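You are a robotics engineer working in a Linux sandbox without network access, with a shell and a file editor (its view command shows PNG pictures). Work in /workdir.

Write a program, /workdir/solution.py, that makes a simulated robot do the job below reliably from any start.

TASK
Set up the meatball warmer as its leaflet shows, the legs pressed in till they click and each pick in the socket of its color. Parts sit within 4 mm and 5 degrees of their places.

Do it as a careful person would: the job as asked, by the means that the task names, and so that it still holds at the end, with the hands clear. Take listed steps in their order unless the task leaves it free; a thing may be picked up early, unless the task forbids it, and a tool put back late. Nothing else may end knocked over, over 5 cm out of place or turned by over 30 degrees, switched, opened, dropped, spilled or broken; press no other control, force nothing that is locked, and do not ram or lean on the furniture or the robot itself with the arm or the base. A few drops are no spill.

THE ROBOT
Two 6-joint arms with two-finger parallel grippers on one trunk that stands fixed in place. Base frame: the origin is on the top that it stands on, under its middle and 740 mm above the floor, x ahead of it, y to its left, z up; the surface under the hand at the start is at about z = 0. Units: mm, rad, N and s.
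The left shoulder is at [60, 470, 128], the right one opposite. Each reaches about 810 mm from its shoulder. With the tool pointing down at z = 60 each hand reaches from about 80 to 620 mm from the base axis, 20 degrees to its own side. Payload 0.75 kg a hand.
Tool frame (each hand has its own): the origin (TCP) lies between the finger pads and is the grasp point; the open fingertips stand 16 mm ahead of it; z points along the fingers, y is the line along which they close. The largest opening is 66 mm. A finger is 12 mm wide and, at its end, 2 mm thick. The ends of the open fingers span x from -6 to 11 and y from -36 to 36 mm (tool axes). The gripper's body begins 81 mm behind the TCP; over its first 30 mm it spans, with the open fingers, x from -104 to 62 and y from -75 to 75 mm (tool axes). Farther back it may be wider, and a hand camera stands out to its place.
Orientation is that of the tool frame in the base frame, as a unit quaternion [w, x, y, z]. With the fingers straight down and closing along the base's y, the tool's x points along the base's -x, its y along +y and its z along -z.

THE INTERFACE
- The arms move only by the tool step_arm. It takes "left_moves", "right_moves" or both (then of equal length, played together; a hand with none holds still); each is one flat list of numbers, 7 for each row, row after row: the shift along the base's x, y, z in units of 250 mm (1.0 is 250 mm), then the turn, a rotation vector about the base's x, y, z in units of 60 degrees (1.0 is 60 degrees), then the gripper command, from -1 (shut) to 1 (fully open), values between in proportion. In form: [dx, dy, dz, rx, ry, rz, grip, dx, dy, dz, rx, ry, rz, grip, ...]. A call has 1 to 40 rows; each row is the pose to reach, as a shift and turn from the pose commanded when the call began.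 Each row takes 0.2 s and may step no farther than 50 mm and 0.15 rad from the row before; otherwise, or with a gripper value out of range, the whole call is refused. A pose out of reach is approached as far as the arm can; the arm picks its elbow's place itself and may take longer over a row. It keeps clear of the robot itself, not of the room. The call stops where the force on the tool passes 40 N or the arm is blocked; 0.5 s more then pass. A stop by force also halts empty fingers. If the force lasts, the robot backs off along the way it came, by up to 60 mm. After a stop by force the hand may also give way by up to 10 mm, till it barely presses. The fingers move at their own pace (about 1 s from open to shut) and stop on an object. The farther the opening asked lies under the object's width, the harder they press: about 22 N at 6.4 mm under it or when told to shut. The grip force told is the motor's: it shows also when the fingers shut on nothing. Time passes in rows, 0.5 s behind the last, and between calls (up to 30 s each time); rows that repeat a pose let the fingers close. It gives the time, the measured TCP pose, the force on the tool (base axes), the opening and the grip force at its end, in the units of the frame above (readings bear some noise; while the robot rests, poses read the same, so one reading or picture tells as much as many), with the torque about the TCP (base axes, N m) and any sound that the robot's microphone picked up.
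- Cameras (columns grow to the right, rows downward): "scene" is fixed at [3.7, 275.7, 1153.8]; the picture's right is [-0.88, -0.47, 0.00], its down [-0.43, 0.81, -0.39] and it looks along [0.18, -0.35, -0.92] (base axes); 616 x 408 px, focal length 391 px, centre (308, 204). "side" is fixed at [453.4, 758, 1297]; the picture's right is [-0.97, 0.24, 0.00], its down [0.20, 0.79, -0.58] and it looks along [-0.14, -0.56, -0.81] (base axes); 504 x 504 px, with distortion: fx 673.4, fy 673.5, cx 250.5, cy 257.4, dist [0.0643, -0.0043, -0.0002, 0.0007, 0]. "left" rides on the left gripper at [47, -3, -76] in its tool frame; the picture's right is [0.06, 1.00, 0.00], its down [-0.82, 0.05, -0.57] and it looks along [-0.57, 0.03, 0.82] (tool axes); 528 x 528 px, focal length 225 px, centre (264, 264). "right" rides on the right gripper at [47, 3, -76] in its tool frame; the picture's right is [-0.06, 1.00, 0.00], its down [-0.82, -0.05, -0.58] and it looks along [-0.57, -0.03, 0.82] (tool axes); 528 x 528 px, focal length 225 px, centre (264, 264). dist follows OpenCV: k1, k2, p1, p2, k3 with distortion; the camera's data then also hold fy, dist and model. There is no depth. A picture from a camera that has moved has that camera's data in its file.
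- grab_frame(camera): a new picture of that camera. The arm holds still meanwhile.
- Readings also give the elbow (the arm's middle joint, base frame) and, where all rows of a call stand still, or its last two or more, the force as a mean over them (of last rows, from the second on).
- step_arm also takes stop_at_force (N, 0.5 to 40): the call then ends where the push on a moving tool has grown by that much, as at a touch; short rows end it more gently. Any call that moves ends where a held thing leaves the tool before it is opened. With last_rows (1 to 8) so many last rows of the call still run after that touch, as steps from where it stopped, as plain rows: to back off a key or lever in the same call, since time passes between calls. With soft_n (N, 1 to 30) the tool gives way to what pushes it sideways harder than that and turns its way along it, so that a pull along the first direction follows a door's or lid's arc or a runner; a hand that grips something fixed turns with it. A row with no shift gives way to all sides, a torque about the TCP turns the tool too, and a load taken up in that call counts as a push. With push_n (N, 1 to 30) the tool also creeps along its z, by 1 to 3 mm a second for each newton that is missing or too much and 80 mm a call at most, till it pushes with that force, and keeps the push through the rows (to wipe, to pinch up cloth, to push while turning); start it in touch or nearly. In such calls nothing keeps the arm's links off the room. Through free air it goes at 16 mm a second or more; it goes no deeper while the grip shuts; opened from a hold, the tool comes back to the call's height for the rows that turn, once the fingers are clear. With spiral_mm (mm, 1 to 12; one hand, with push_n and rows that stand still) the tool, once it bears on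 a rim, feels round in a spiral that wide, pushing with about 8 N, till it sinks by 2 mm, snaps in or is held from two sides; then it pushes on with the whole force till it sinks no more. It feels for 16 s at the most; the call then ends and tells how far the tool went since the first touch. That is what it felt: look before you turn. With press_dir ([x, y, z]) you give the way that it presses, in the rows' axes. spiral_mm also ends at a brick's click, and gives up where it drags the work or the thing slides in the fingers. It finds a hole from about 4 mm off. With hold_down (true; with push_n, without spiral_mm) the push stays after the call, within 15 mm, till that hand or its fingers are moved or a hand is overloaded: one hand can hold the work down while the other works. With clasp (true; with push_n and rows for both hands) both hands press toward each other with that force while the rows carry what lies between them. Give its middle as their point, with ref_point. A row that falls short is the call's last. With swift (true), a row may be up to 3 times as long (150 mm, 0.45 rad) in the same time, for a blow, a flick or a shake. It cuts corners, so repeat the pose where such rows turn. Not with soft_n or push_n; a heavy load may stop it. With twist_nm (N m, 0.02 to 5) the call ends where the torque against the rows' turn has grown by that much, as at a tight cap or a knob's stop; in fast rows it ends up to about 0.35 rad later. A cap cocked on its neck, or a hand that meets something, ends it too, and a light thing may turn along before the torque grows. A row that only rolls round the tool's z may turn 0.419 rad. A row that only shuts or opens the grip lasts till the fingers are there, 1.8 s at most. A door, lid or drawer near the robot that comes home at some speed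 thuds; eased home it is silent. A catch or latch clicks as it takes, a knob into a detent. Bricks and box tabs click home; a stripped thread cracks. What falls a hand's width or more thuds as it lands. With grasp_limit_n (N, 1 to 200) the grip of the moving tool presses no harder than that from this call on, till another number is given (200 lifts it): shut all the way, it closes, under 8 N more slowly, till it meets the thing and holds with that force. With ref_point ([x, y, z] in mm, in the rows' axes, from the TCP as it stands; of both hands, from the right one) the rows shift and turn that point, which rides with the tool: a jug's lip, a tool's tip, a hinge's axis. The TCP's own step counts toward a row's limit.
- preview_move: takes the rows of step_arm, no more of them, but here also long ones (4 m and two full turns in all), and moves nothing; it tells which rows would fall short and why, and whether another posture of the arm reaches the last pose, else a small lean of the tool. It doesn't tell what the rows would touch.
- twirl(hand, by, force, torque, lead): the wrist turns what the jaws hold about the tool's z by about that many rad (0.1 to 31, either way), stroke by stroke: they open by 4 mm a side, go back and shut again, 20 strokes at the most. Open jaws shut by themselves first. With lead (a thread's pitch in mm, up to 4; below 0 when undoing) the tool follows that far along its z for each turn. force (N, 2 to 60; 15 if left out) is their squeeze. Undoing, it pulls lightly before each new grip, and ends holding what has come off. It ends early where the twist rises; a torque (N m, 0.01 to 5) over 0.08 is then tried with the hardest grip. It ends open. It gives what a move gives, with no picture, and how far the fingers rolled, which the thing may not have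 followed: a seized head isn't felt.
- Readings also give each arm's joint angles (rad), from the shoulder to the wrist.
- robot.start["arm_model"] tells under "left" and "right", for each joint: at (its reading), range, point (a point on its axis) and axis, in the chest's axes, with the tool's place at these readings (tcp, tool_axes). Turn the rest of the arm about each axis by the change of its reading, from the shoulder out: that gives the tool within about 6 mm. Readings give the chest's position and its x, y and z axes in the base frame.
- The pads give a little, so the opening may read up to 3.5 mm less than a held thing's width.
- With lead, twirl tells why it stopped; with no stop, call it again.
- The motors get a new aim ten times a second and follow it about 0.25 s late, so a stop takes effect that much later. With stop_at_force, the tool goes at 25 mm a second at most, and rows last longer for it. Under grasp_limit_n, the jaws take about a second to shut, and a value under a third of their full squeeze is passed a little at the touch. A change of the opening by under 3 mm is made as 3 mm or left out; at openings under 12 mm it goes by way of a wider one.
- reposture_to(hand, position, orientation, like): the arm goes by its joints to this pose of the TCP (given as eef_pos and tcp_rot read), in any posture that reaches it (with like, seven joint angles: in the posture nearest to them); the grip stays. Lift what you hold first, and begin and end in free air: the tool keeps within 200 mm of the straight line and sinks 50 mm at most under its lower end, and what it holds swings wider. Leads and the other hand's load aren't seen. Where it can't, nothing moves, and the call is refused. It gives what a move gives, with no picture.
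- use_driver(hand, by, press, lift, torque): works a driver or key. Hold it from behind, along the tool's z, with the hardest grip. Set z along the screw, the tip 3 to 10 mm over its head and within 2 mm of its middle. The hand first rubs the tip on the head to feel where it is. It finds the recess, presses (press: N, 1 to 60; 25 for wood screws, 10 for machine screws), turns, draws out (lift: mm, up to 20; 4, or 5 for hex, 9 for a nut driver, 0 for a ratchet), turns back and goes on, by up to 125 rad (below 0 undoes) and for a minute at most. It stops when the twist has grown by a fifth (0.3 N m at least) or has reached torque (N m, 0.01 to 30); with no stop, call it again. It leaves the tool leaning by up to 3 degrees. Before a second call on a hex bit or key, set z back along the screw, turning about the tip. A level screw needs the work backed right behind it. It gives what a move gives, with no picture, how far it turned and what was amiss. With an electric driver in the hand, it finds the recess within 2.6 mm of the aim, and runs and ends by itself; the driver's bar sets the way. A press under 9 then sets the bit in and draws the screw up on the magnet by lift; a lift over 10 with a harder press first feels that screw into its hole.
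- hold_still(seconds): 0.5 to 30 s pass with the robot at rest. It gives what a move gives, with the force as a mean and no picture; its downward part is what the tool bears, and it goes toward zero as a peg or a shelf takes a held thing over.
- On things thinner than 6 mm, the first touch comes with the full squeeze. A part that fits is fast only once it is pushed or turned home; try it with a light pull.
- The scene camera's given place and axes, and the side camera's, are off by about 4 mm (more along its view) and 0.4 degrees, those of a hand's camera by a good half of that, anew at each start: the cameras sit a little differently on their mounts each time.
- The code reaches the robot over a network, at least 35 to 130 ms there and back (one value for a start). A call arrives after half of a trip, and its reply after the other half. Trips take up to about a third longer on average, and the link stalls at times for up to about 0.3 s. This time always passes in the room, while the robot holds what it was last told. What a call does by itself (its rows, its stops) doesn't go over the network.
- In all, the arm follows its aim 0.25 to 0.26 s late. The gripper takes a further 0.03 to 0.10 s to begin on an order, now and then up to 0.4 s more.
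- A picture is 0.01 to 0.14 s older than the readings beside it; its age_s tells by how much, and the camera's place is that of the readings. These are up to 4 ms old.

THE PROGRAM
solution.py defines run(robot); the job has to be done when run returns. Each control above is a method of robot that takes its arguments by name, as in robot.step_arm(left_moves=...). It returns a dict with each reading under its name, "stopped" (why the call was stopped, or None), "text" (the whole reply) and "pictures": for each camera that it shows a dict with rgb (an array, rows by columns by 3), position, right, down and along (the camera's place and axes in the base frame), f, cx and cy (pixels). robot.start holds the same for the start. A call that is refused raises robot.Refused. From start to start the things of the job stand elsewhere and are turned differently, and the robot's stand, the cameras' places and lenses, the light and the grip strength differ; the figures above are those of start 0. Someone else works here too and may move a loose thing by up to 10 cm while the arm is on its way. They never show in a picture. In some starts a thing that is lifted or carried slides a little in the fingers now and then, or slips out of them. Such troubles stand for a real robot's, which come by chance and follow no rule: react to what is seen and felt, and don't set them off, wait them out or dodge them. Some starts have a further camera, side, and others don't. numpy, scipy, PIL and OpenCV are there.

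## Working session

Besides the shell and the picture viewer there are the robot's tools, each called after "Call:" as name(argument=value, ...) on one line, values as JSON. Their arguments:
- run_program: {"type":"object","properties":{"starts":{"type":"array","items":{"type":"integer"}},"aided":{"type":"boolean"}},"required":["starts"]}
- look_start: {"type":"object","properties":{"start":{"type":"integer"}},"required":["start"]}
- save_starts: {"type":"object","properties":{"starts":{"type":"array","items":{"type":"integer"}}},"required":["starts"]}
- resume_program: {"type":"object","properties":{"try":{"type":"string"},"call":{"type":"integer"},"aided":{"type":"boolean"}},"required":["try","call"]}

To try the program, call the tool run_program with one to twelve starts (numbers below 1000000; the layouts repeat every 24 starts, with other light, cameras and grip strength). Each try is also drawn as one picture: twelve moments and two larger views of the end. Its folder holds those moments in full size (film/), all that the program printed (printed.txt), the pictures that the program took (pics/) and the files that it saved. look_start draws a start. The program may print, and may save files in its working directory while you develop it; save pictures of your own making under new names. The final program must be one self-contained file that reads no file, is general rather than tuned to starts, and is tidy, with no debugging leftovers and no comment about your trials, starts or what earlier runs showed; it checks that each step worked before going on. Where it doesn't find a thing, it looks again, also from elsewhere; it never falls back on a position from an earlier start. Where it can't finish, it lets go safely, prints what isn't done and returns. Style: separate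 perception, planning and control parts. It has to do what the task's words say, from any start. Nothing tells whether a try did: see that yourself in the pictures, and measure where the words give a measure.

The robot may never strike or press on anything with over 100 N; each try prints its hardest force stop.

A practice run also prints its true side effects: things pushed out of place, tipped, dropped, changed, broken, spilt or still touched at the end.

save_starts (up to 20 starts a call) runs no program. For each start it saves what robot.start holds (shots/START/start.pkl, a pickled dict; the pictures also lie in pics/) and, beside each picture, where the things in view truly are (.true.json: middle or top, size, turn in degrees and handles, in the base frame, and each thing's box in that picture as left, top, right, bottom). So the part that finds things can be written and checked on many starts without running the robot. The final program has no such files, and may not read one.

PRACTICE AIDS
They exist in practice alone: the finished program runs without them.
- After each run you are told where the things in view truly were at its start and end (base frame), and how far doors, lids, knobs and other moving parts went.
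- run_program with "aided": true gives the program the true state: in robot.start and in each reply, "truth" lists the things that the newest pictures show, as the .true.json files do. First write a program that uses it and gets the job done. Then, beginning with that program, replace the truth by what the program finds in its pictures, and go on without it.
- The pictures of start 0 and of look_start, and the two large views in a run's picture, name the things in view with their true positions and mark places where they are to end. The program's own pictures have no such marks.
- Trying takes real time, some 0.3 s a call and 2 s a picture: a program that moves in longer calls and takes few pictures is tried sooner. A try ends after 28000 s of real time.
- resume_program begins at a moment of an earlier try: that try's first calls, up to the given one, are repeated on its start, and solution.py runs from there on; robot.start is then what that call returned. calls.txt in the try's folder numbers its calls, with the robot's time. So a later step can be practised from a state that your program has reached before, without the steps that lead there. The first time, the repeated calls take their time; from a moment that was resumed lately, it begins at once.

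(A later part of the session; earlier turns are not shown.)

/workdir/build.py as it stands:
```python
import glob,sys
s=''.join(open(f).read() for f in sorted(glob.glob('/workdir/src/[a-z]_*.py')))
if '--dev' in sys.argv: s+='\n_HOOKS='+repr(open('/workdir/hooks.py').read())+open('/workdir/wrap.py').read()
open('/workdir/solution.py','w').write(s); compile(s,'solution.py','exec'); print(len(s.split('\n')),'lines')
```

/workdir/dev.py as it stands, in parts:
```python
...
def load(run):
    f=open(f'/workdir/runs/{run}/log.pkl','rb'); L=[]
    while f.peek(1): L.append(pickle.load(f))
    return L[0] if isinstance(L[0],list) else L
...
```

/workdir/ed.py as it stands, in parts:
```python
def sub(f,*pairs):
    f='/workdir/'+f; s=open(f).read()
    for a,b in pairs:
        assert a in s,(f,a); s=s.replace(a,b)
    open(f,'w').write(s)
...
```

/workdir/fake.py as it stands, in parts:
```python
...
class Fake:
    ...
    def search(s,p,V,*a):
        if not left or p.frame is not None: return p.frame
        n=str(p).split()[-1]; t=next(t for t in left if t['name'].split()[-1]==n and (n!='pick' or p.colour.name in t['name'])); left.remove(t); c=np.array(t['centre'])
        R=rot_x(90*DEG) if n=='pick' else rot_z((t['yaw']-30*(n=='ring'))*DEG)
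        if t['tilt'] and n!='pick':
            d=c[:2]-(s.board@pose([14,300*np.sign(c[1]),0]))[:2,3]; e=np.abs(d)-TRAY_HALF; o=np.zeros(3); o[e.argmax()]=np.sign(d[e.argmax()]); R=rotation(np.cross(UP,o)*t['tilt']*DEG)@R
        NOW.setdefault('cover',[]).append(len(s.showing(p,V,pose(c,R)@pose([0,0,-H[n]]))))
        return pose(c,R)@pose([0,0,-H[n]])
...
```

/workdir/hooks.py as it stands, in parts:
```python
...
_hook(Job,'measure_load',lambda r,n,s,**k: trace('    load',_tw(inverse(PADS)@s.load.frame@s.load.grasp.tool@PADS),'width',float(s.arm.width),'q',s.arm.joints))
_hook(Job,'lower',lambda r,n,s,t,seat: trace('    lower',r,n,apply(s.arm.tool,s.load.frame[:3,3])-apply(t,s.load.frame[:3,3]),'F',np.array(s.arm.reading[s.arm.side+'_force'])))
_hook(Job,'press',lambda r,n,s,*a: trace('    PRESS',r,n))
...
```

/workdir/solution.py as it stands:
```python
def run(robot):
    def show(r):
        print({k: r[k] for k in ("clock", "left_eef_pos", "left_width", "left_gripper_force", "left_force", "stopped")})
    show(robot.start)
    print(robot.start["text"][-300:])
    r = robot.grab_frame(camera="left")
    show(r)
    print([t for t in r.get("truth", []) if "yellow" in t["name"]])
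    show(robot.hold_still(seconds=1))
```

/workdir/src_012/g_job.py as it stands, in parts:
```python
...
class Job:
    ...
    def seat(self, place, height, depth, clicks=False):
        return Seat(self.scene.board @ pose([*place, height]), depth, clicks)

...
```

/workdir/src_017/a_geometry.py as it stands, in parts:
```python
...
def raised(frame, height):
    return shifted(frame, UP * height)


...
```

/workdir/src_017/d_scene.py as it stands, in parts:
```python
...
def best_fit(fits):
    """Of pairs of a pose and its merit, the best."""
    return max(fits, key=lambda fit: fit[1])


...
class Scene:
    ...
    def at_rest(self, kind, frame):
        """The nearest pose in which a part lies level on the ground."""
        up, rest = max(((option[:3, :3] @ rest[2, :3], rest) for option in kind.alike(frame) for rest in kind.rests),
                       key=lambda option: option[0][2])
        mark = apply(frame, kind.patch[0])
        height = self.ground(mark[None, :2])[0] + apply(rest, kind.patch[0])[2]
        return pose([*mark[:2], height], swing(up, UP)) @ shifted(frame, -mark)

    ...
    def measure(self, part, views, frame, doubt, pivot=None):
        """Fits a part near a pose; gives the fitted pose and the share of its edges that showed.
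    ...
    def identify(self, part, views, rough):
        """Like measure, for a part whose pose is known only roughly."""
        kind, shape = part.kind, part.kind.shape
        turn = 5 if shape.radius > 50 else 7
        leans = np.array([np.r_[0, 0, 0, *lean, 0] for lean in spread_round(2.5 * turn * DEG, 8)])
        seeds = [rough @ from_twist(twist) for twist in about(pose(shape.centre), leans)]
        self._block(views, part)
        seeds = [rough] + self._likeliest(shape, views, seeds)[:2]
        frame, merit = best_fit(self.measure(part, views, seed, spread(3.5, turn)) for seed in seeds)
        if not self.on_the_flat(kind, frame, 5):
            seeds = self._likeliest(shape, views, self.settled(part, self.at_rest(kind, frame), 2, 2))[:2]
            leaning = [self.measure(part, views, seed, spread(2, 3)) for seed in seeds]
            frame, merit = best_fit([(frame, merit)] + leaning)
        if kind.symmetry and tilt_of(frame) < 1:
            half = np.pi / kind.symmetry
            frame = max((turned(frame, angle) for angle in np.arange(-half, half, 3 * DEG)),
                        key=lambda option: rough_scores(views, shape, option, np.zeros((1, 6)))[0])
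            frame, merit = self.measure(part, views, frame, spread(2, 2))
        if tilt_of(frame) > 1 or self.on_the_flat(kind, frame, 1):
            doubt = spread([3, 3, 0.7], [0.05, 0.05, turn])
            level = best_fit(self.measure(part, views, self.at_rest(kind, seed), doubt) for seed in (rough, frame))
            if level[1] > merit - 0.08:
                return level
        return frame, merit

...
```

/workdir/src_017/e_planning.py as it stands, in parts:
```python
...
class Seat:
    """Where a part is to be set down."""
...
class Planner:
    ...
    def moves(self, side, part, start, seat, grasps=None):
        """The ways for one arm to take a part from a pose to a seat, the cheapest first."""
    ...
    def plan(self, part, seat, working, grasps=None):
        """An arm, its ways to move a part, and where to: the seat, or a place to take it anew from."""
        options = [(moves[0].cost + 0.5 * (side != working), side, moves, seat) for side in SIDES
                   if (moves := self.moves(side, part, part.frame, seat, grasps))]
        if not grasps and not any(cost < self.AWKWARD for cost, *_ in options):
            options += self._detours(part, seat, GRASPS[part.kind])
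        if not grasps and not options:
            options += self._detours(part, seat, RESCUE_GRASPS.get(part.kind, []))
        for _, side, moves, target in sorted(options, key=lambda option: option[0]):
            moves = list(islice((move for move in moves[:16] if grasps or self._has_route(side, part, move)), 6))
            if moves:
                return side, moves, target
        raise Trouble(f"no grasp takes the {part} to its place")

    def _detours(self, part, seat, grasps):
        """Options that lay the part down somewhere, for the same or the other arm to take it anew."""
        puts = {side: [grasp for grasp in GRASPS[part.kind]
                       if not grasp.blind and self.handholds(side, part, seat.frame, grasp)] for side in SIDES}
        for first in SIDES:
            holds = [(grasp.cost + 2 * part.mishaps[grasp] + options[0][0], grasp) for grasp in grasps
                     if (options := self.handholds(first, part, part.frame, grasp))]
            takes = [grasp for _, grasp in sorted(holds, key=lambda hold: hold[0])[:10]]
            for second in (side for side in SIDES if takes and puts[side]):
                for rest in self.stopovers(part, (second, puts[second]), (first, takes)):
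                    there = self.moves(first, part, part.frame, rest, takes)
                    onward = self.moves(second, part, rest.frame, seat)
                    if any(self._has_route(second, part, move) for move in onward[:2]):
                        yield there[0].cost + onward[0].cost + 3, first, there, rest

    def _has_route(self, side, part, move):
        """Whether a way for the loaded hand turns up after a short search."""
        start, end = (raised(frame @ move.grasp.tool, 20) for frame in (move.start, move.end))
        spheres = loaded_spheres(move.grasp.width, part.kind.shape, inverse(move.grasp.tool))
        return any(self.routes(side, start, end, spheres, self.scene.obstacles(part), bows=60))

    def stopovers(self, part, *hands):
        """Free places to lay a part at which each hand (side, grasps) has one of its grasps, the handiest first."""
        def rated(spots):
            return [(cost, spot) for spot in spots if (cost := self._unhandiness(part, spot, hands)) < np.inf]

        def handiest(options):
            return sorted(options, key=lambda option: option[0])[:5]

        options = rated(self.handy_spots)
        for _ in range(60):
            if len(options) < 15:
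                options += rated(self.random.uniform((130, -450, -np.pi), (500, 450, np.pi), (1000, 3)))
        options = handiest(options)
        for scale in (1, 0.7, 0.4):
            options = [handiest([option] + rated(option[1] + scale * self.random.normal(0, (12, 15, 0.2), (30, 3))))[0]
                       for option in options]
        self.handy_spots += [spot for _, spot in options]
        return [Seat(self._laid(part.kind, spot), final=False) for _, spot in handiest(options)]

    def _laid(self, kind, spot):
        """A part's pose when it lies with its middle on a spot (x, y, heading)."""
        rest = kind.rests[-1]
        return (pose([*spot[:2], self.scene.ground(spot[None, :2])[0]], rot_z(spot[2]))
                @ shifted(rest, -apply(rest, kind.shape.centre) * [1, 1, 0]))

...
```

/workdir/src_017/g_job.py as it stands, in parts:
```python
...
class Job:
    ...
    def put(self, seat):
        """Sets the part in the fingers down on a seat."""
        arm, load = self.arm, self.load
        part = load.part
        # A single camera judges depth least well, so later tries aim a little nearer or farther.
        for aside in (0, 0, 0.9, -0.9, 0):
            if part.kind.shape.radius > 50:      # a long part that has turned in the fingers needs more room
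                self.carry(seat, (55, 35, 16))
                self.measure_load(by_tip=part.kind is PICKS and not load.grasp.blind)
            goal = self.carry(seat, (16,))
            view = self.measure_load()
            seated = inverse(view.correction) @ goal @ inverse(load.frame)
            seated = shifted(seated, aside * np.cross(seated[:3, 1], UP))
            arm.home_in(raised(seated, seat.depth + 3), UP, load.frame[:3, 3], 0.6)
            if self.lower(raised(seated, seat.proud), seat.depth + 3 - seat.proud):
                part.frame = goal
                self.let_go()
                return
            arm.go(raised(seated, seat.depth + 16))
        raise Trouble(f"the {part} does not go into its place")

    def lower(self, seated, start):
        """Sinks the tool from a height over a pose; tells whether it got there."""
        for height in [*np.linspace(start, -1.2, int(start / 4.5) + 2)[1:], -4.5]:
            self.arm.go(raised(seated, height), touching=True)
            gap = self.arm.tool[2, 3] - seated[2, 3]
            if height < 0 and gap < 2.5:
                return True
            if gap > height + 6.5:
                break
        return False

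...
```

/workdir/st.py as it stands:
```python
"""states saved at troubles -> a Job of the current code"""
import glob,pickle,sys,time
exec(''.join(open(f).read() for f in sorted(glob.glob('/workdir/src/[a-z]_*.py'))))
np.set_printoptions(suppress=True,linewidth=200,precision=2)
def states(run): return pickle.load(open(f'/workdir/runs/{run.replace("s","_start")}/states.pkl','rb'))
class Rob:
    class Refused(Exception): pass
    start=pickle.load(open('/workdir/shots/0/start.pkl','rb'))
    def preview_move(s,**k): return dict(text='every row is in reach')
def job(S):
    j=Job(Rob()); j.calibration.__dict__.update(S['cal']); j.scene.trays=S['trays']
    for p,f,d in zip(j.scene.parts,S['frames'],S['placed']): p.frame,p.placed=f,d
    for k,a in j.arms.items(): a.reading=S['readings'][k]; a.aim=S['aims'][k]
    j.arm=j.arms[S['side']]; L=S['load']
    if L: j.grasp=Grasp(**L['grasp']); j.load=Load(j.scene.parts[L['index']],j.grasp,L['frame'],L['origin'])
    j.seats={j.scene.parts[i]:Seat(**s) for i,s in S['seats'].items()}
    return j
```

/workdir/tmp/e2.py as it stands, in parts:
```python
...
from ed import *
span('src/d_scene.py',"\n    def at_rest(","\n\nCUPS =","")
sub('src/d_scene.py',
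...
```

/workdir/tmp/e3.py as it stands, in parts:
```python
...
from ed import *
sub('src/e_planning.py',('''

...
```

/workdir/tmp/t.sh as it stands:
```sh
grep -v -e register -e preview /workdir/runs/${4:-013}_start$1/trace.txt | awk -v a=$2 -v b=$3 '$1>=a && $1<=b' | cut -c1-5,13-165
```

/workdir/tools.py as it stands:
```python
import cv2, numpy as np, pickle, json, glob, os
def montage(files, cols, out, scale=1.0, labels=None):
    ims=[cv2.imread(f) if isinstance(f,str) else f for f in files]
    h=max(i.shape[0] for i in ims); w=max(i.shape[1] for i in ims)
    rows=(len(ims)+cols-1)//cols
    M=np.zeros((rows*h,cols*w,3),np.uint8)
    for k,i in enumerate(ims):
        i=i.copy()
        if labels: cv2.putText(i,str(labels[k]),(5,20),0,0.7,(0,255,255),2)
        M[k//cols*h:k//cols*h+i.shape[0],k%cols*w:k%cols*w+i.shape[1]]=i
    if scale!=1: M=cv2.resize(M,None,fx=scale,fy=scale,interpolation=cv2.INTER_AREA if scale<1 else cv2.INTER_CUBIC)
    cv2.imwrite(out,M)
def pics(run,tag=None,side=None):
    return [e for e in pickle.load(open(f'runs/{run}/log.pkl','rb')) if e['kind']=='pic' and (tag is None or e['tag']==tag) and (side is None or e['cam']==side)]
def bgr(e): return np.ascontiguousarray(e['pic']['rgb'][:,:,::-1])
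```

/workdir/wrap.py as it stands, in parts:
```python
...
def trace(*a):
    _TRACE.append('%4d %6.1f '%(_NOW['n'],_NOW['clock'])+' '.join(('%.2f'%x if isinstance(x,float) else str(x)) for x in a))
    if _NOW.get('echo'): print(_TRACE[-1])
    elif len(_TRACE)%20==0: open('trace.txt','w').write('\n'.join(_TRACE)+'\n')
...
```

Call:
resume_program(try="017_start148", call=700, aided=true)

```text
start 148: the program crashed; ended at 1041 s after 1 calls; force stops 0; side effects: pick yellow is still touched; picture: runs/019_start148/film.png
truly, at the start (base frame, mm): candle cup middle [191.0, -435.0, 15.0], turned 168.0 degrees; tea light middle [367.0, -389.0, 21.0], turned 11.0 degrees; candle cup middle [305.0, -389.0, 17.0], turned 89.0 degrees; tea light middle [452.0, -391.0, 21.0], turned 89.0 degrees; pot ring middle [241.0, 437.0, 13.0], turned 38.0 degrees; small pot middle [434.0, 330.0, 45.0], turned -90.0 degrees; pot lid middle [314.0, 230.0, 31.0], turned 90.0 degrees; green pick middle [271.0, -271.0, 16.0], turned -104.0 degrees; white pick middle [311.0, -272.0, 16.0], turned -104.0 degrees; red pick middle [351.0, -272.0, 16.0], turned -104.0 degrees; orange pick middle [391.0, -273.0, 16.0], turned -104.0 degrees; blue pick middle [431.0, -274.0, 16.0], turned -104.0 degrees; yellow pick middle [471.0, -274.0, 16.0], turned -104.0 degrees; leg middle [217.0, -203.0, 46.0], turned 89.0 degrees; leg middle [217.0, -258.0, 46.0], turned 89.0 degrees; leg middle [216.0, -313.0, 46.0], turned 89.0 degrees
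truly, at the end (base frame, mm): candle cup middle [343.0, 26.0, 28.0], turned 44.0 degrees; tea light middle [343.0, 26.0, 36.0], turned 53.0 degrees; candle cup middle [343.0, -26.0, 28.0], turned 130.0 degrees; tea light middle [343.0, -26.0, 36.0], turned 151.0 degrees; pot ring middle [342.0, 1.0, 90.0], turned -90.0 degrees; small pot middle [335.0, 2.0, 122.0], turned 180.0 degrees; pot lid middle [334.0, 1.0, 170.0], turned 151.0 degrees; green pick middle [390.0, 117.0, 84.0], turned 90.0 degrees; white pick middle [311.0, -272.0, 16.0], turned -87.0 degrees; red pick middle [351.0, -272.0, 16.0], turned -87.0 degrees; orange pick middle [391.0, -273.0, 16.0], turned -87.0 degrees; blue pick middle [431.0, -274.0, 16.0], turned -87.0 degrees; yellow pick middle [169.0, -140.0, 6.0], turned -145.0 degrees; leg middle [301.0, 57.0, 58.0], turned 87.0 degrees; leg middle [400.0, 0.0, 58.0], turned 33.0 degrees; leg middle [301.0, -57.0, 58.0], turned 17.0 degrees
{'clock': 1040.5, 'left_eef_pos': [175.4, -125.2, 17.8], 'left_width': 9.3, 'left_gripper_force': 32.7, 'left_force': [-0.5, 2.1, 4.9], 'stopped': None}
idth: 65.6
right_gripper_force: 0.0
right_joint angles: [0.096, -0.421, 0.0, 1.97, 0.038, 1.625, 0.101]
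right_elbow: [-8.1, -476.9, 426.2]
left joints allow a turn about the tool's z of: [4.712, -1.222]
chest position: [0.0, 0.1, 128.1]
chest axes: [[1.0, 0.0, 0.0], [0.0, 1.0, 0.0], [0.0, 0.0, 1.0]]
Traceback (most recent call last):
  File "solution.py", line 7, in run
    show(r)
    ~~~~^^^
  File "solution.py", line 3, in show
    print({k: r[k] for k in ("clock", "left_eef_pos", "left_width", "left_gripper_force", "left_force", "stopped")})
              ~^^^
KeyError: 'clock'
```

Call:
resume_program(try="017_start145", call=712, aided=true)

```text
start 145: the program crashed; ended at 1027 s after 1 calls; force stops 0; side effects: pick yellow is still touched; picture: runs/020_start145/film.png
truly, at the start (base frame, mm): candle cup middle [215.0, -489.0, 14.0], turned 105.0 degrees; tea light middle [384.0, -440.0, 21.0], turned 90.0 degrees; candle cup middle [309.0, -440.0, 17.0], turned 90.0 degrees; tea light middle [456.0, -440.0, 21.0], turned 90.0 degrees; pot ring middle [233.0, 343.0, 15.0], turned -82.0 degrees; small pot middle [402.0, 338.0, 45.0], turned -82.0 degrees; pot lid middle [297.0, 222.0, 31.0], turned 98.0 degrees; green pick middle [274.0, -322.0, 16.0], turned -103.0 degrees; white pick middle [314.0, -322.0, 16.0], turned -103.0 degrees; red pick middle [354.0, -322.0, 16.0], turned -103.0 degrees; orange pick middle [394.0, -322.0, 16.0], turned -103.0 degrees; blue pick middle [434.0, -322.0, 16.0], turned -103.0 degrees; yellow pick middle [474.0, -322.0, 16.0], turned -103.0 degrees; leg middle [219.0, -255.0, 46.0], turned 90.0 degrees; leg middle [219.0, -310.0, 46.0], turned 90.0 degrees; leg middle [219.0, -365.0, 46.0], turned 90.0 degrees
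truly, at the end (base frame, mm): candle cup middle [342.0, -24.0, 28.0], turned -106.0 degrees; tea light middle [343.0, -75.0, 36.0], turned 158.0 degrees; candle cup middle [343.0, -76.0, 28.0], turned 137.0 degrees; tea light middle [342.0, -25.0, 36.0], turned 153.0 degrees; pot ring middle [331.0, -57.0, 90.0], turned 150.0 degrees; small pot middle [336.0, -50.0, 122.0], turned -180.0 degrees; pot lid middle [336.0, -49.0, 170.0], turned 132.0 degrees; green pick middle [390.0, 68.0, 83.0], turned 90.0 degrees; white pick middle [314.0, -322.0, 16.0], turned -86.0 degrees; red pick middle [354.0, -322.0, 16.0], turned -86.0 degrees; orange pick middle [394.0, -322.0, 16.0], turned -86.0 degrees; blue pick middle [434.0, -322.0, 16.0], turned -86.0 degrees; yellow pick middle [145.0, 29.0, 6.0], turned -28.0 degrees; leg middle [301.0, 7.0, 58.0], turned 137.0 degrees; leg middle [301.0, -107.0, 58.0], turned 105.0 degrees; leg middle [400.0, -50.0, 58.0], turned 102.0 degrees
{'clock': 1026.5, 'left_eef_pos': [154.2, 36.3, 10.4], 'left_width': 9.2, 'left_gripper_force': 26.6, 'left_force': [-0.1, -1.7, 6.8], 'stopped': None}
th: 65.9
right_gripper_force: 0.1
right_joint angles: [0.129, -0.426, 0.0, 1.965, -0.002, 1.632, 0.147]
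right_elbow: [-9.1, -478.9, 426.0]
left joints allow a turn about the tool's z of: [4.363, -1.571]
chest position: [0.2, 0.2, 127.9]
chest axes: [[1.0, 0.0, 0.0], [0.0, 1.0, 0.0], [0.0, 0.0, 1.0]]
Traceback (most recent call last):
  File "solution.py", line 7, in run
    show(r)
    ~~~~^^^
  File "solution.py", line 3, in show
    print({k: r[k] for k in ("clock", "left_eef_pos", "left_width", "left_gripper_force", "left_force", "stopped")})
              ~^^^
KeyError: 'clock'
```

```bash
cd /workdir && python3 build.py --dev; bash tmp/t.sh 162 690 760 018 | cut -c1-160 | grep -v "measure\|home_in\|load\|colour"; echo; grep -h "LOCATED.*pick" runs/01[68]_*/trace.txt | python3 -c "
import sys,re,numpy as np
z=[float(re.search(r'\[(.*?)\]',l).group(1).split()[2]) for l in sys.stdin]; z=np.array(z)
for lo,hi in ((-5,10),(10,19)): v=z[(z>lo)&(z<hi)]; print(len(v),np.percentile(v,[0,5,25,50,75,95,100]).round(1))
"; bash tmp/t.sh 163 600 680 018 | cut -c1-160 | grep -v "measure\|home_in\|load\|colour"
```

```text
2046 lines
 693     lower True 1 [ 0.5  0.7 -0.2] F [0.  1.6 4.4]
 696   PUT
 703 LOCATED yellow pick right [-186.1 -197.5    3.8] tilt [14.8 55.4] yaw -121.09
 703   plan right 5.51 grasp 22 to [ 179.3 -136.8    5.7] [0.2 1.  0. ] q [ 1.2 -0.   2.4  0.   0.8 -0.2]
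 713   GRABBED yellow pick width 2.80 in hand [ 0.3  0.2 -0.3 -0.1  0.1 -0.5]
 727     lower True 1 [ 0.6  1.9 -0.3] F [0.2 1.4 5.5]
 730   PUT
 737 LOCATED yellow pick right [-161.6  -86.3    6.2] tilt [ 8.2 56.7] yaw 89.98
 737   plan left 4.19 grasp 0 to [342.   67.8  21.7] [0. 0. 1.] q [-1.2  0.4  1.9 -1.4  0.4 -1.4]
 749   GRABBED yellow pick width 10.90 in hand [ 0.5 -0.1 -0.5 -0.   0.1  0.1]

50 [3.8 4.2 4.9 5.7 6.3 7.3 8.1]
98 [14.4 14.8 15.2 15.6 16.  16.5 17. ]
 604 LOCATED green pick right [ -61.7 -210.3   15.5] tilt [ -0.7 -57.3] yaw 76.66
 604   plan right 4.89 grasp 6 to [ 160.7 -204.3    5.7] [0.2 1.  0. ] q [ 0.9  0.1  2.2 -0.3  1.1  2.6]
 614   GRABBED green pick width 10.80 in hand [-1.6 -0.6  0.5  0.  -0.1  0.4]
 634     lower True 1 [-0.6  1.  -0.6] F [-1.2  0.1  5.4]
 637   PUT
 644 LOCATED green pick right [-168.5 -201.4    7.3] tilt [10.3 56.4] yaw -106.61
 644   plan left 5.22 grasp 0 to [384.9 112.3  21.7] [0. 0. 1.] q [-1.3  0.6  1.6 -1.   0.4 -1.9]
 656   GRABBED green pick width 10.80 in hand [ 0.7 -0.1 -0.5 -0.3 -0.3 -0.2]
 658 TROUBLE in travel the left arm finds no way
 658 TROUBLE in put the left arm finds no way
 658 TROUBLE in advance the left arm finds no way
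 675     lower True 4 [-1.7 -0.1 -1. ] F [-0.3  0.2  5.2]
 678   PUT
 678   RECOVERED 20
```

```bash
cd /workdir && cat tmp/nw.py; awk '$1>=656 && $1<=660' runs/018_start163/trace.txt | cut -c1-220
```

```text
import sys; sys.path.insert(0,'/workdir')
from st import *
for a in sys.argv[1:]:
    run,k=a.split(':'); S=states(run)[int(k)]; j=job(S); arm=j.arm; P=j.planner; L=j.load
    sp=loaded_spheres(arm.width,L.part.kind.shape,L.frame) if L else hand_spheres(arm.width); ob=P.obstacles(arm.side)
    print(a,S['n'],S['why'],L and str(L.part),'q',arm.joints,'room %.2f'%P.room(arm.side,arm.tool),'gap',clearance([arm.tool],sp,ob),arm.tool[:3,3],'ends',len(S['ends']))
    for e in S['ends'][:3]:
        t=time.time(); R=list(islice(P.routes(arm.side,arm.tool,e,sp,ob),4))
        print('   q',j.calibration.joints(arm.side,e),'room %.2f'%P.room(arm.side,e),'gap',clearance([e],sp,ob),e[:3,3],'routes',len(R),'%.1fs'%(time.time()-t),[round(P.room(arm.side,raised(arm.tool,h)),2) for h in (0,30,60,100,150)],[round(P.room(arm.side,raised(e,h)),2) for h in (0,30,60,100,150)])
 656  914.6   GRABBED green pick width 10.80 in hand [ 0.7 -0.1 -0.5 -0.3 -0.3 -0.2]
 658  916.3       register [-0.2 -0.3 -0.1] [ 0.  0. -0.]
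 658  916.3       measure green pick 1 merit 0.62 moved [ 0.2  0.4 -1. ] [-0.  -0.1  0.3]
 658  916.3       measure green pick 1 merit 0.63 moved [ 0.1  0.3 -1.3] [-0.1 -0.   1.2]
 658  916.3     load [-0.3 -0.2 -0.1 -0.4 -0.4 -0.4] width 10.80 q [-1.3  0.6  1.6 -0.9  0.4 -1.9]
 658  916.3 TROUBLE in travel the left arm finds no way
 658  916.3 TROUBLE in put the left arm finds no way
 658  916.3 TROUBLE in advance the left arm finds no way
```

```bash
cd /workdir && cat st.py | head -30; python3 - <<'E'
from st import *
for k,S in enumerate(states('018_start163')): print(k,S['n'],S['why'])
for k,S in enumerate(states('018_start164')): print(k,S['n'],S['why'])
E
python3 tmp/nw.py 018_start163:0 018_start164:0 2>&1 | cut -c1-330
```

```text
"""states saved at troubles -> a Job of the current code"""
import glob,pickle,sys,time
exec(''.join(open(f).read() for f in sorted(glob.glob('/workdir/src/[a-z]_*.py'))))
np.set_printoptions(suppress=True,linewidth=200,precision=2)
def states(run): return pickle.load(open(f'/workdir/runs/{run.replace("s","_start")}/states.pkl','rb'))
class Rob:
    class Refused(Exception): pass
    start=pickle.load(open('/workdir/shots/0/start.pkl','rb'))
    def preview_move(s,**k): return dict(text='every row is in reach')
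def job(S):
    j=Job(Rob()); j.calibration.__dict__.update(S['cal']); j.scene.trays=S['trays']
    for p,f,d in zip(j.scene.parts,S['frames'],S['placed']): p.frame,p.placed=f,d
    for k,a in j.arms.items(): a.reading=S['readings'][k]; a.aim=S['aims'][k]
    j.arm=j.arms[S['side']]; L=S['load']
    if L: j.grasp=Grasp(**L['grasp']); j.load=Load(j.scene.parts[L['index']],j.grasp,L['frame'],L['origin'])
    j.seats={j.scene.parts[i]:Seat(**s) for i,s in S['seats'].items()}
    return j
Traceback (most recent call last):
  File "/workdir/tmp/nw.py", line 4, in <module>
    run,k=a.split(':'); S=states(run)[int(k)]; j=job(S); arm=j.arm; P=j.planner; L=j.load
                          ~~~~~~^^^^^
  File "/workdir/st.py", line 5, in states
    def states(run): return pickle.load(open(f'/workdir/runs/{run.replace("s","_start")}/states.pkl','rb'))
                                        ~~~~^^^^^^^^^^^^^^^^^^^^^^^^^^^^^^^^^^^^^^^^^^^^^^^^^^^^^^^^^^^^^^
FileNotFoundError: [Errno 2] No such file or directory: '/workdir/runs/018__starttart163/states.pkl'Traceback (most recent call last):
  File "<stdin>", line 2, in <module>
  File "/workdir/st.py", line 5, in states
    def states(run): return pickle.load(open(f'/workdir/runs/{run.replace("s","_start")}/states.pkl','rb'))
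                                        ~~~~^^^^^^^^^^^^^^^^^^^^^^^^^^^^^^^^^^^^^^^^^^^^^^^^^^^^^^^^^^^^^^
FileNotFoundError: [Errno 2] No such file or directory: '/workdir/runs/018__starttart163/states.pkl'
```

```bash
cd /workdir && python3 tmp/nw.py 018s163:0 018s164:0 2>&1 | cut -c1-330; python3 - <<'E'
from dev import *
L=load('018_start163')
for i in range(655,662): print(i,L[i][0],L[i][2]['text'][:150] if L[i][0]=='preview_move' else '')
E
```

```text
018s163:0 658 travel: the left arm finds no way green pick q [-1.27  0.58  1.61 -0.9   0.39 -1.95] room 0.10 gap [5.22] [ 179.52 -102.54   30.61] ends 3
   q [-0.57  0.12  1.7  -0.77  0.98  1.29] room 0.73 gap [40.] [385.12 121.19 203.77] routes 0 8.2s [np.float64(0.1), np.float64(0.1), np.float64(0.1), np.float64(0.1), np.float64(0.1)] [np.float64(0.73), np.float64(0.8), np.float64(0.87), np.float64(0.88), np.float64(0.74)]
   q [-0.57  0.14  1.75 -0.8   0.94  1.35] room 0.69 gap [35.36] [385.12 121.19 183.77] routes 0 8.3s [np.float64(0.1), np.float64(0.1), np.float64(0.1), np.float64(0.1), np.float64(0.1)] [np.float64(0.69), np.float64(0.75), np.float64(0.82), np.float64(0.92), np.float64(0.8)]
   q [-0.57  0.16  1.79 -0.83  0.9   1.4 ] room 0.65 gap [16.76] [385.12 121.19 164.77] routes 0 8.1s [np.float64(0.1), np.float64(0.1), np.float64(0.1), np.float64(0.1), np.float64(0.1)] [np.float64(0.65), np.float64(0.71), np.float64(0.78), np.float64(0.87), np.float64(0.85)]
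018s164:0 718 travel: the right arm finds no way yellow pick q [1.25 0.72 1.35 0.95 0.86 1.51] room 0.14 gap [12.02] [128.86 127.02  24.96] ends 0
655 step_arm 
656 step_arm 
657 step_arm 
658 grab_frame 
659 step_arm 
660 preview_move every row is in reach
661 step_arm 
```

```bash
cd /workdir && python3 - <<'E'
from ed import *
sub('src/d_scene.py',('''            level = best_fit(self.measure(part, views, self.at_rest(kind, seed), doubt) for seed in (rough, frame))
            if level[1] > merit - 0.08:
                return level
''','''            level, level_merit = best_fit(self.measure(part, views, self.at_rest(kind, seed), doubt)
                                          for seed in (rough, frame))
            if level_merit > merit - 0.08:
                return self.at_rest(kind, level), level_merit
'''))
sub('src/e_planning.py',
('''            moves = list(islice((move for move in moves[:16] if grasps or self._has_route(side, part, move)), 6))
''','''            moves = list(islice((move for move in moves[:16]
                                 if grasps or self._has_route(side, part, move, target)), 6))
'''),
('if any(self._has_route(second, part, move) for move in onward[:2]):','if any(self._has_route(second, part, move, seat) for move in onward[:2]):'),
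('''    def _has_route(self, side, part, move):''','''    def _has_route(self, side, part, move, seat):'''),
('''        start, end = (raised(frame @ move.grasp.tool, 20) for frame in (move.start, move.end))
''','''        start, end = raised(move.start @ move.grasp.tool, 20), raised(move.end @ move.grasp.tool, seat.depth + 16)
'''),
('''Seat(self._laid(part.kind, spot), final=False)''','''Seat(self._laid(part.kind, spot), depth=4, final=False)'''),
)
sub('src/g_job.py',
('''            if self.lower(raised(seated, seat.proud), seat.depth + 3 - seat.proud):''',
 '''            if self.lower(raised(seated, seat.proud), seat.depth + 3 - seat.proud, 2.5 if seat.final else 7):'''),
('''    def lower(self, seated, start):
        """Sinks the tool from a height over a pose; tells whether it got there."""''','''    def lower(self, seated, start, tolerance):
        """Sinks the tool from a height over a pose; tells whether it got near enough."""'''),
('''            if height < 0 and gap < 2.5:
                return True
            if gap > height + 6.5:''','''            if height < 0 and gap < tolerance:
                return True
            if gap > height + tolerance + 4:'''))
sub('hooks.py',("lambda r,n,s,t,seat: trace('    lower'","lambda r,n,s,t,*a: trace('    lower'"))
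E
python3 build.py --dev; cat fakeall.sh; bash tmp/t.sh 148 290 350 018 | cut -c1-160 | grep -v "colour"; grep -h "LOCATED leg" runs/018_*/trace.txt | awk '{print}' | python3 -c "
import sys,re,numpy as np
z=np.array([float(re.search(r'\[(.*?)\]',l).group(1).split()[2]) for l in sys.stdin]); print(np.percentile(z[z<15],[0,25,50,75,100]))"
```

```text
2048 lines
cd /workdir; export OMP_NUM_THREADS=1 OPENBLAS_NUM_THREADS=1
(timeout 1500 python3 fake.py ${1:-0 1 2 3 4 5 6 7 8 9 10 11} > tmp/a.txt 2>&1 & timeout 1500 python3 fake.py ${2:-12 13 14 15 16 17 18 19 20 21 22 23} > tmp/b.txt 2>&1; wait); cat tmp/a.txt tmp/b.txt | cut -c1-200 | head -60
 292       measure leg 1 merit 0.64 moved [-0.1 -0.2  0.2] [0.2 3.4 0. ]
 292       measure leg 1 merit 0.64 moved [ 0.3  0.6 -0.6] [0.3 4.9 0. ]
 292     load [ 0.3 -0.2 -1.6 -0.   7.   0.1] width 13.40 q [1.1 0.7 1.  0.  1.2 0.1]
 298     home_in 6 [-0.1 -0.2  1.8] [ 0.  -0.1  0.1]
 300     lower False 2 [ 1.9  2.9 11.1] F [ 2.3  5.4 11.1]
 304       measure leg 1 merit 0.72 moved [-0.  -0.   0.1] [ 0.1  3.9 -0. ]
 304       measure leg 1 merit 0.75 moved [ 0.1  0.2 -0.2] [ 0.1  4.6 -0. ]
 304     load [ 0.3 -0.2 -1.7 -0.1 10.8  0.2] width 13.40 q [ 1.1  0.6  1.1 -0.   1.1  0.1]
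 308     home_in 4 [-0.3  0.2  0.4] [0.1 0.2 0.1]
 311     lower True 3 [-0.3  0.4  1.4] F [0.8 1.2 3.3]
 314   PUT
 321       measure leg 2 merit 0.76 moved [ 0.  -0.1  1.2] [-0.  -0.1  0. ]
 321 LOCATED leg right [-33.   57.1  23.5] tilt [-0.1 -0.1] yaw 60.00
 321   plan left 2.29 grasp 0 to [301.5  59.8  22.3] [0. 0. 1.] q [-1.   0.5  1.3 -0.   1.3  0. ]
 326       measure leg 1 merit 0.82 moved [-0.   0.   0.3] [-0.2 -0.   0. ]
 326       measure leg 1 merit 0.83 moved [-0.   0.   0.2] [-0.1 -0.   0. ]
 330     home_in 3 [-0.2  0.   2. ] [0.2 0.2 0. ]
 333   GRABBED leg width 5.80 in hand [ 0.2  0.1 -0.6  0.   0.2 -0.1]
 338 step_arm heard: snap
 341     PRESS True 18
 341 DONE leg 0.00
 349       measure leg 2 merit 0.76 moved [-0.9 -0.4  0. ] [ -0.    0.  -12.2]
 349 LOCATED leg right [-116.1 -259.1   10.1] tilt [0. 0.] yaw -12.68
 349   plan right 2.70 grasp 1 to [401.    3.5  22.3] [0. 0. 1.] q [ 0.8 -0.2  2.4  0.3  0.9 -1.3]
[ 9.9 10.1 10.3 10.5 10.8]
```

```bash
cd /workdir && bash tmp/t.sh 148 250 292 018 | cut -c1-160 | grep -v "colour"; ls runs/018_start148/pics | grep png | sort -n | awk -F_ '$1>260 && $1<310' | tr '\n' ' '; cat tmp/show.py | head -30
```

```text
 252       measure tea light 2 merit 0.90 moved [-0.5  0.  -0.4] [-0.   0.1 -2.9]
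 252 LOCATED tea light right [  8.3 -27.2  24.9] tilt [-0.   0.1] yaw 72.05
 252 DONE tea light 0.18
 258       measure leg 2 merit 0.71 moved [-0.8  0.6  0.5] [0.  0.  6.9]
 258 LOCATED leg right [-115.6 -203.5   10. ] tilt [0. 0.] yaw 8.49
 258   plan right 2.65 grasp 1 to [301.5  59.8  22.3] [0. 0. 1.] q [ 1.  -0.1  2.3  0.1  0.8 -0.3]
 261       measure leg 3 merit 0.76 moved [ 0.  -0.1  0. ] [-0.   0.2 -0. ]
 261       measure leg 1 merit 0.77 moved [ 0.  -0.1  0. ] [-0.  0. -0.]
 265     home_in 3 [ 0.1 -0.6  2. ] [ 0.2  0.1 -0.2]
 268   GRABBED leg width 13.80 in hand [-0.8  0.1 -0.2  0.1 -0.   0.1]
 270       measure leg 1 merit 0.69 moved [ 0.1 -0.6  0.1] [ 0.1 -0.3 -0. ]
 270       measure leg 1 merit 0.72 moved [-0.1 -1.1  0.7] [ 0. -1. -0.]
 270     load [-0.3 -0.2 -0.4  0.  -0.3  0.1] width 13.80 q [ 1.  -0.1  2.3  0.1  0.8 -0.3]
 273       measure leg 1 merit 0.67 moved [-0.1 -0.2  0.3] [-0.  -0.2 -0. ]
 273       measure leg 1 merit 0.68 moved [-0.4 -0.6  0.8] [-0.  -0.7 -0. ]
 273     load [-0.1 -0.2 -0.7  0.1 -0.6  0.1] width 13.80 q [1.1 0.7 0.9 0.  1.3 0.1]
 275     home_in 2 [0.  0.6 1.1] [ 0.4 -0.1  0.1]
 278     lower False 3 [0.9 3.7 9.6] F [-1.6 -5.4 10.6]
 282       measure leg 1 merit 0.70 moved [-0.2 -0.4  0.7] [-0.2  4.1 -0. ]
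 282       measure leg 1 merit 0.73 moved [-0.2 -0.4  0.6] [-0.2  4.5  0. ]
 282     load [ 0.1 -0.2 -1.4  0.2  3.6  0.1] width 13.80 q [1.1 0.7 0.9 0.  1.3 0.1]
 285     home_in 3 [-0.2 -0.3  0.6] [-0.1 -0.2 -0.1]
 288     lower False 3 [1.1 2.4 9.6] F [ 3.5  6.6 11.4]
 292       measure leg 1 merit 0.64 moved [-0.1 -0.2  0.2] [0.2 3.4 0. ]
 292       measure leg 1 merit 0.64 moved [ 0.3  0.6 -0.6] [0.3 4.9 0. ]
 292     load [ 0.3 -0.2 -1.6 -0.   7.   0.1] width 13.40 q [1.1 0.7 1.  0.  1.2 0.1]
265_right.png 270_right.png 283_right.png 287_right.png 290_right.png 293_right.png 296_right.png 306_right.png 309_right.png import sys; sys.path.insert(0,'/workdir')
from dev import *
# usage: show.py scale crop run:n[:view] ...   -> tmp/o.png
scale,crop=float(sys.argv[1]),int(sys.argv[2]); ims=[]; lab=[]
for a in sys.argv[3:]:
    a=a.split(':'); run=a[0].replace('s','_start'); n=int(a[1])
    d=[d for d in dump(run) if d['n']==n and d['frame'] is not None][-1]; sc,p,V=restore(run,d)
    for v in (V if len(a)<3 else [V[int(a[2])]]):
        ims.append(draw(v,[(p.kind.shape,d['frame'])],scale,crop,0.6)); lab.append(':'.join(a[:2]))
montage(ims,min(len(ims),4),'/workdir/tmp/o.png',1,lab)
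```

```bash
cd /workdir && time bash fakeall.sh "1 4 18 19 20" "2 8 13 16 23"
```

```text
1 sim 1113 cpu 64 cover 3 plans 22 max cost 4.98 options 0 ['right 4.36 4 to [ 156.8 -252.2', 'left 4.87 0 to [398.5 64.6 21.7]']
4 sim 1142 cpu 68 cover 2 plans 22 max cost 5.06 options 0 ['right 4.63 6 to [ 158.4 -209.6', 'left 4.93 0 to [384.9 111.4 21.7]']
18 sim 1113 cpu 58 cover 2 plans 22 max cost 5.42 options 0 ['right 5.42 7 to [86.7 19.9 5.7]', 'left 4.11 1 to [390.6 62.4 21.7]']
19 sim 1137 cpu 52 cover 3 plans 22 max cost 5.77 options 0 ['right 4.65 6 to [ 159.4 -201.8', 'left 4.43 0 to [391.6 117.9 21.7]']
20 sim 1117 cpu 47 cover 3 plans 22 max cost 5.28 options 0 ['right 5.28 7 to [87.7 15.5 5.7]', 'left 4.11 1 to [390.2 56.2 21.7]']
2 sim 1099 cpu 54 cover 3 plans 22 max cost 5.25 options 0 ['right 5.25 9 to [ 65.9 185.4', 'left 4.54 1 to [385.9 66.9 21.7]']
8 sim 1149 cpu 84 cover 3 plans 22 max cost 6.16 options 0 ['right 5.20 6 to [ 147.4 -209.6', 'left 6.02 0 to [372.7 109.6 21.7]']
13 sim 1098 cpu 58 cover 3 plans 22 max cost 5.3 options 0 ['right 5.30 9 to [ 81.3 201.7', 'left 4.43 1 to [389.2 70.3 21.7]']
16 sim 1081 cpu 42 cover 3 plans 22 max cost 5.17 options 0 ['right 5.17 9 to [ 64.7 184.6', 'left 4.34 1 to [394. 72.2 21.7]']
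23 sim 1094 cpu 47 cover 3 plans 22 max cost 5.43 options 0 ['right 5.43 7 to [86.7 19.9 5.7]', 'left 4.14 1 to [389.7 64.3 21.7]']
real	4m49.675s
user	9m29.468s
sys	0m0.988s
```

```bash
cd /workdir && python3 build.py && awk 'length>120' solution.py; cp -r src src_021; md5sum solution.py
```

```text
1995 lines
6ae2575660cf959f5cb049205a993737  solution.py
```

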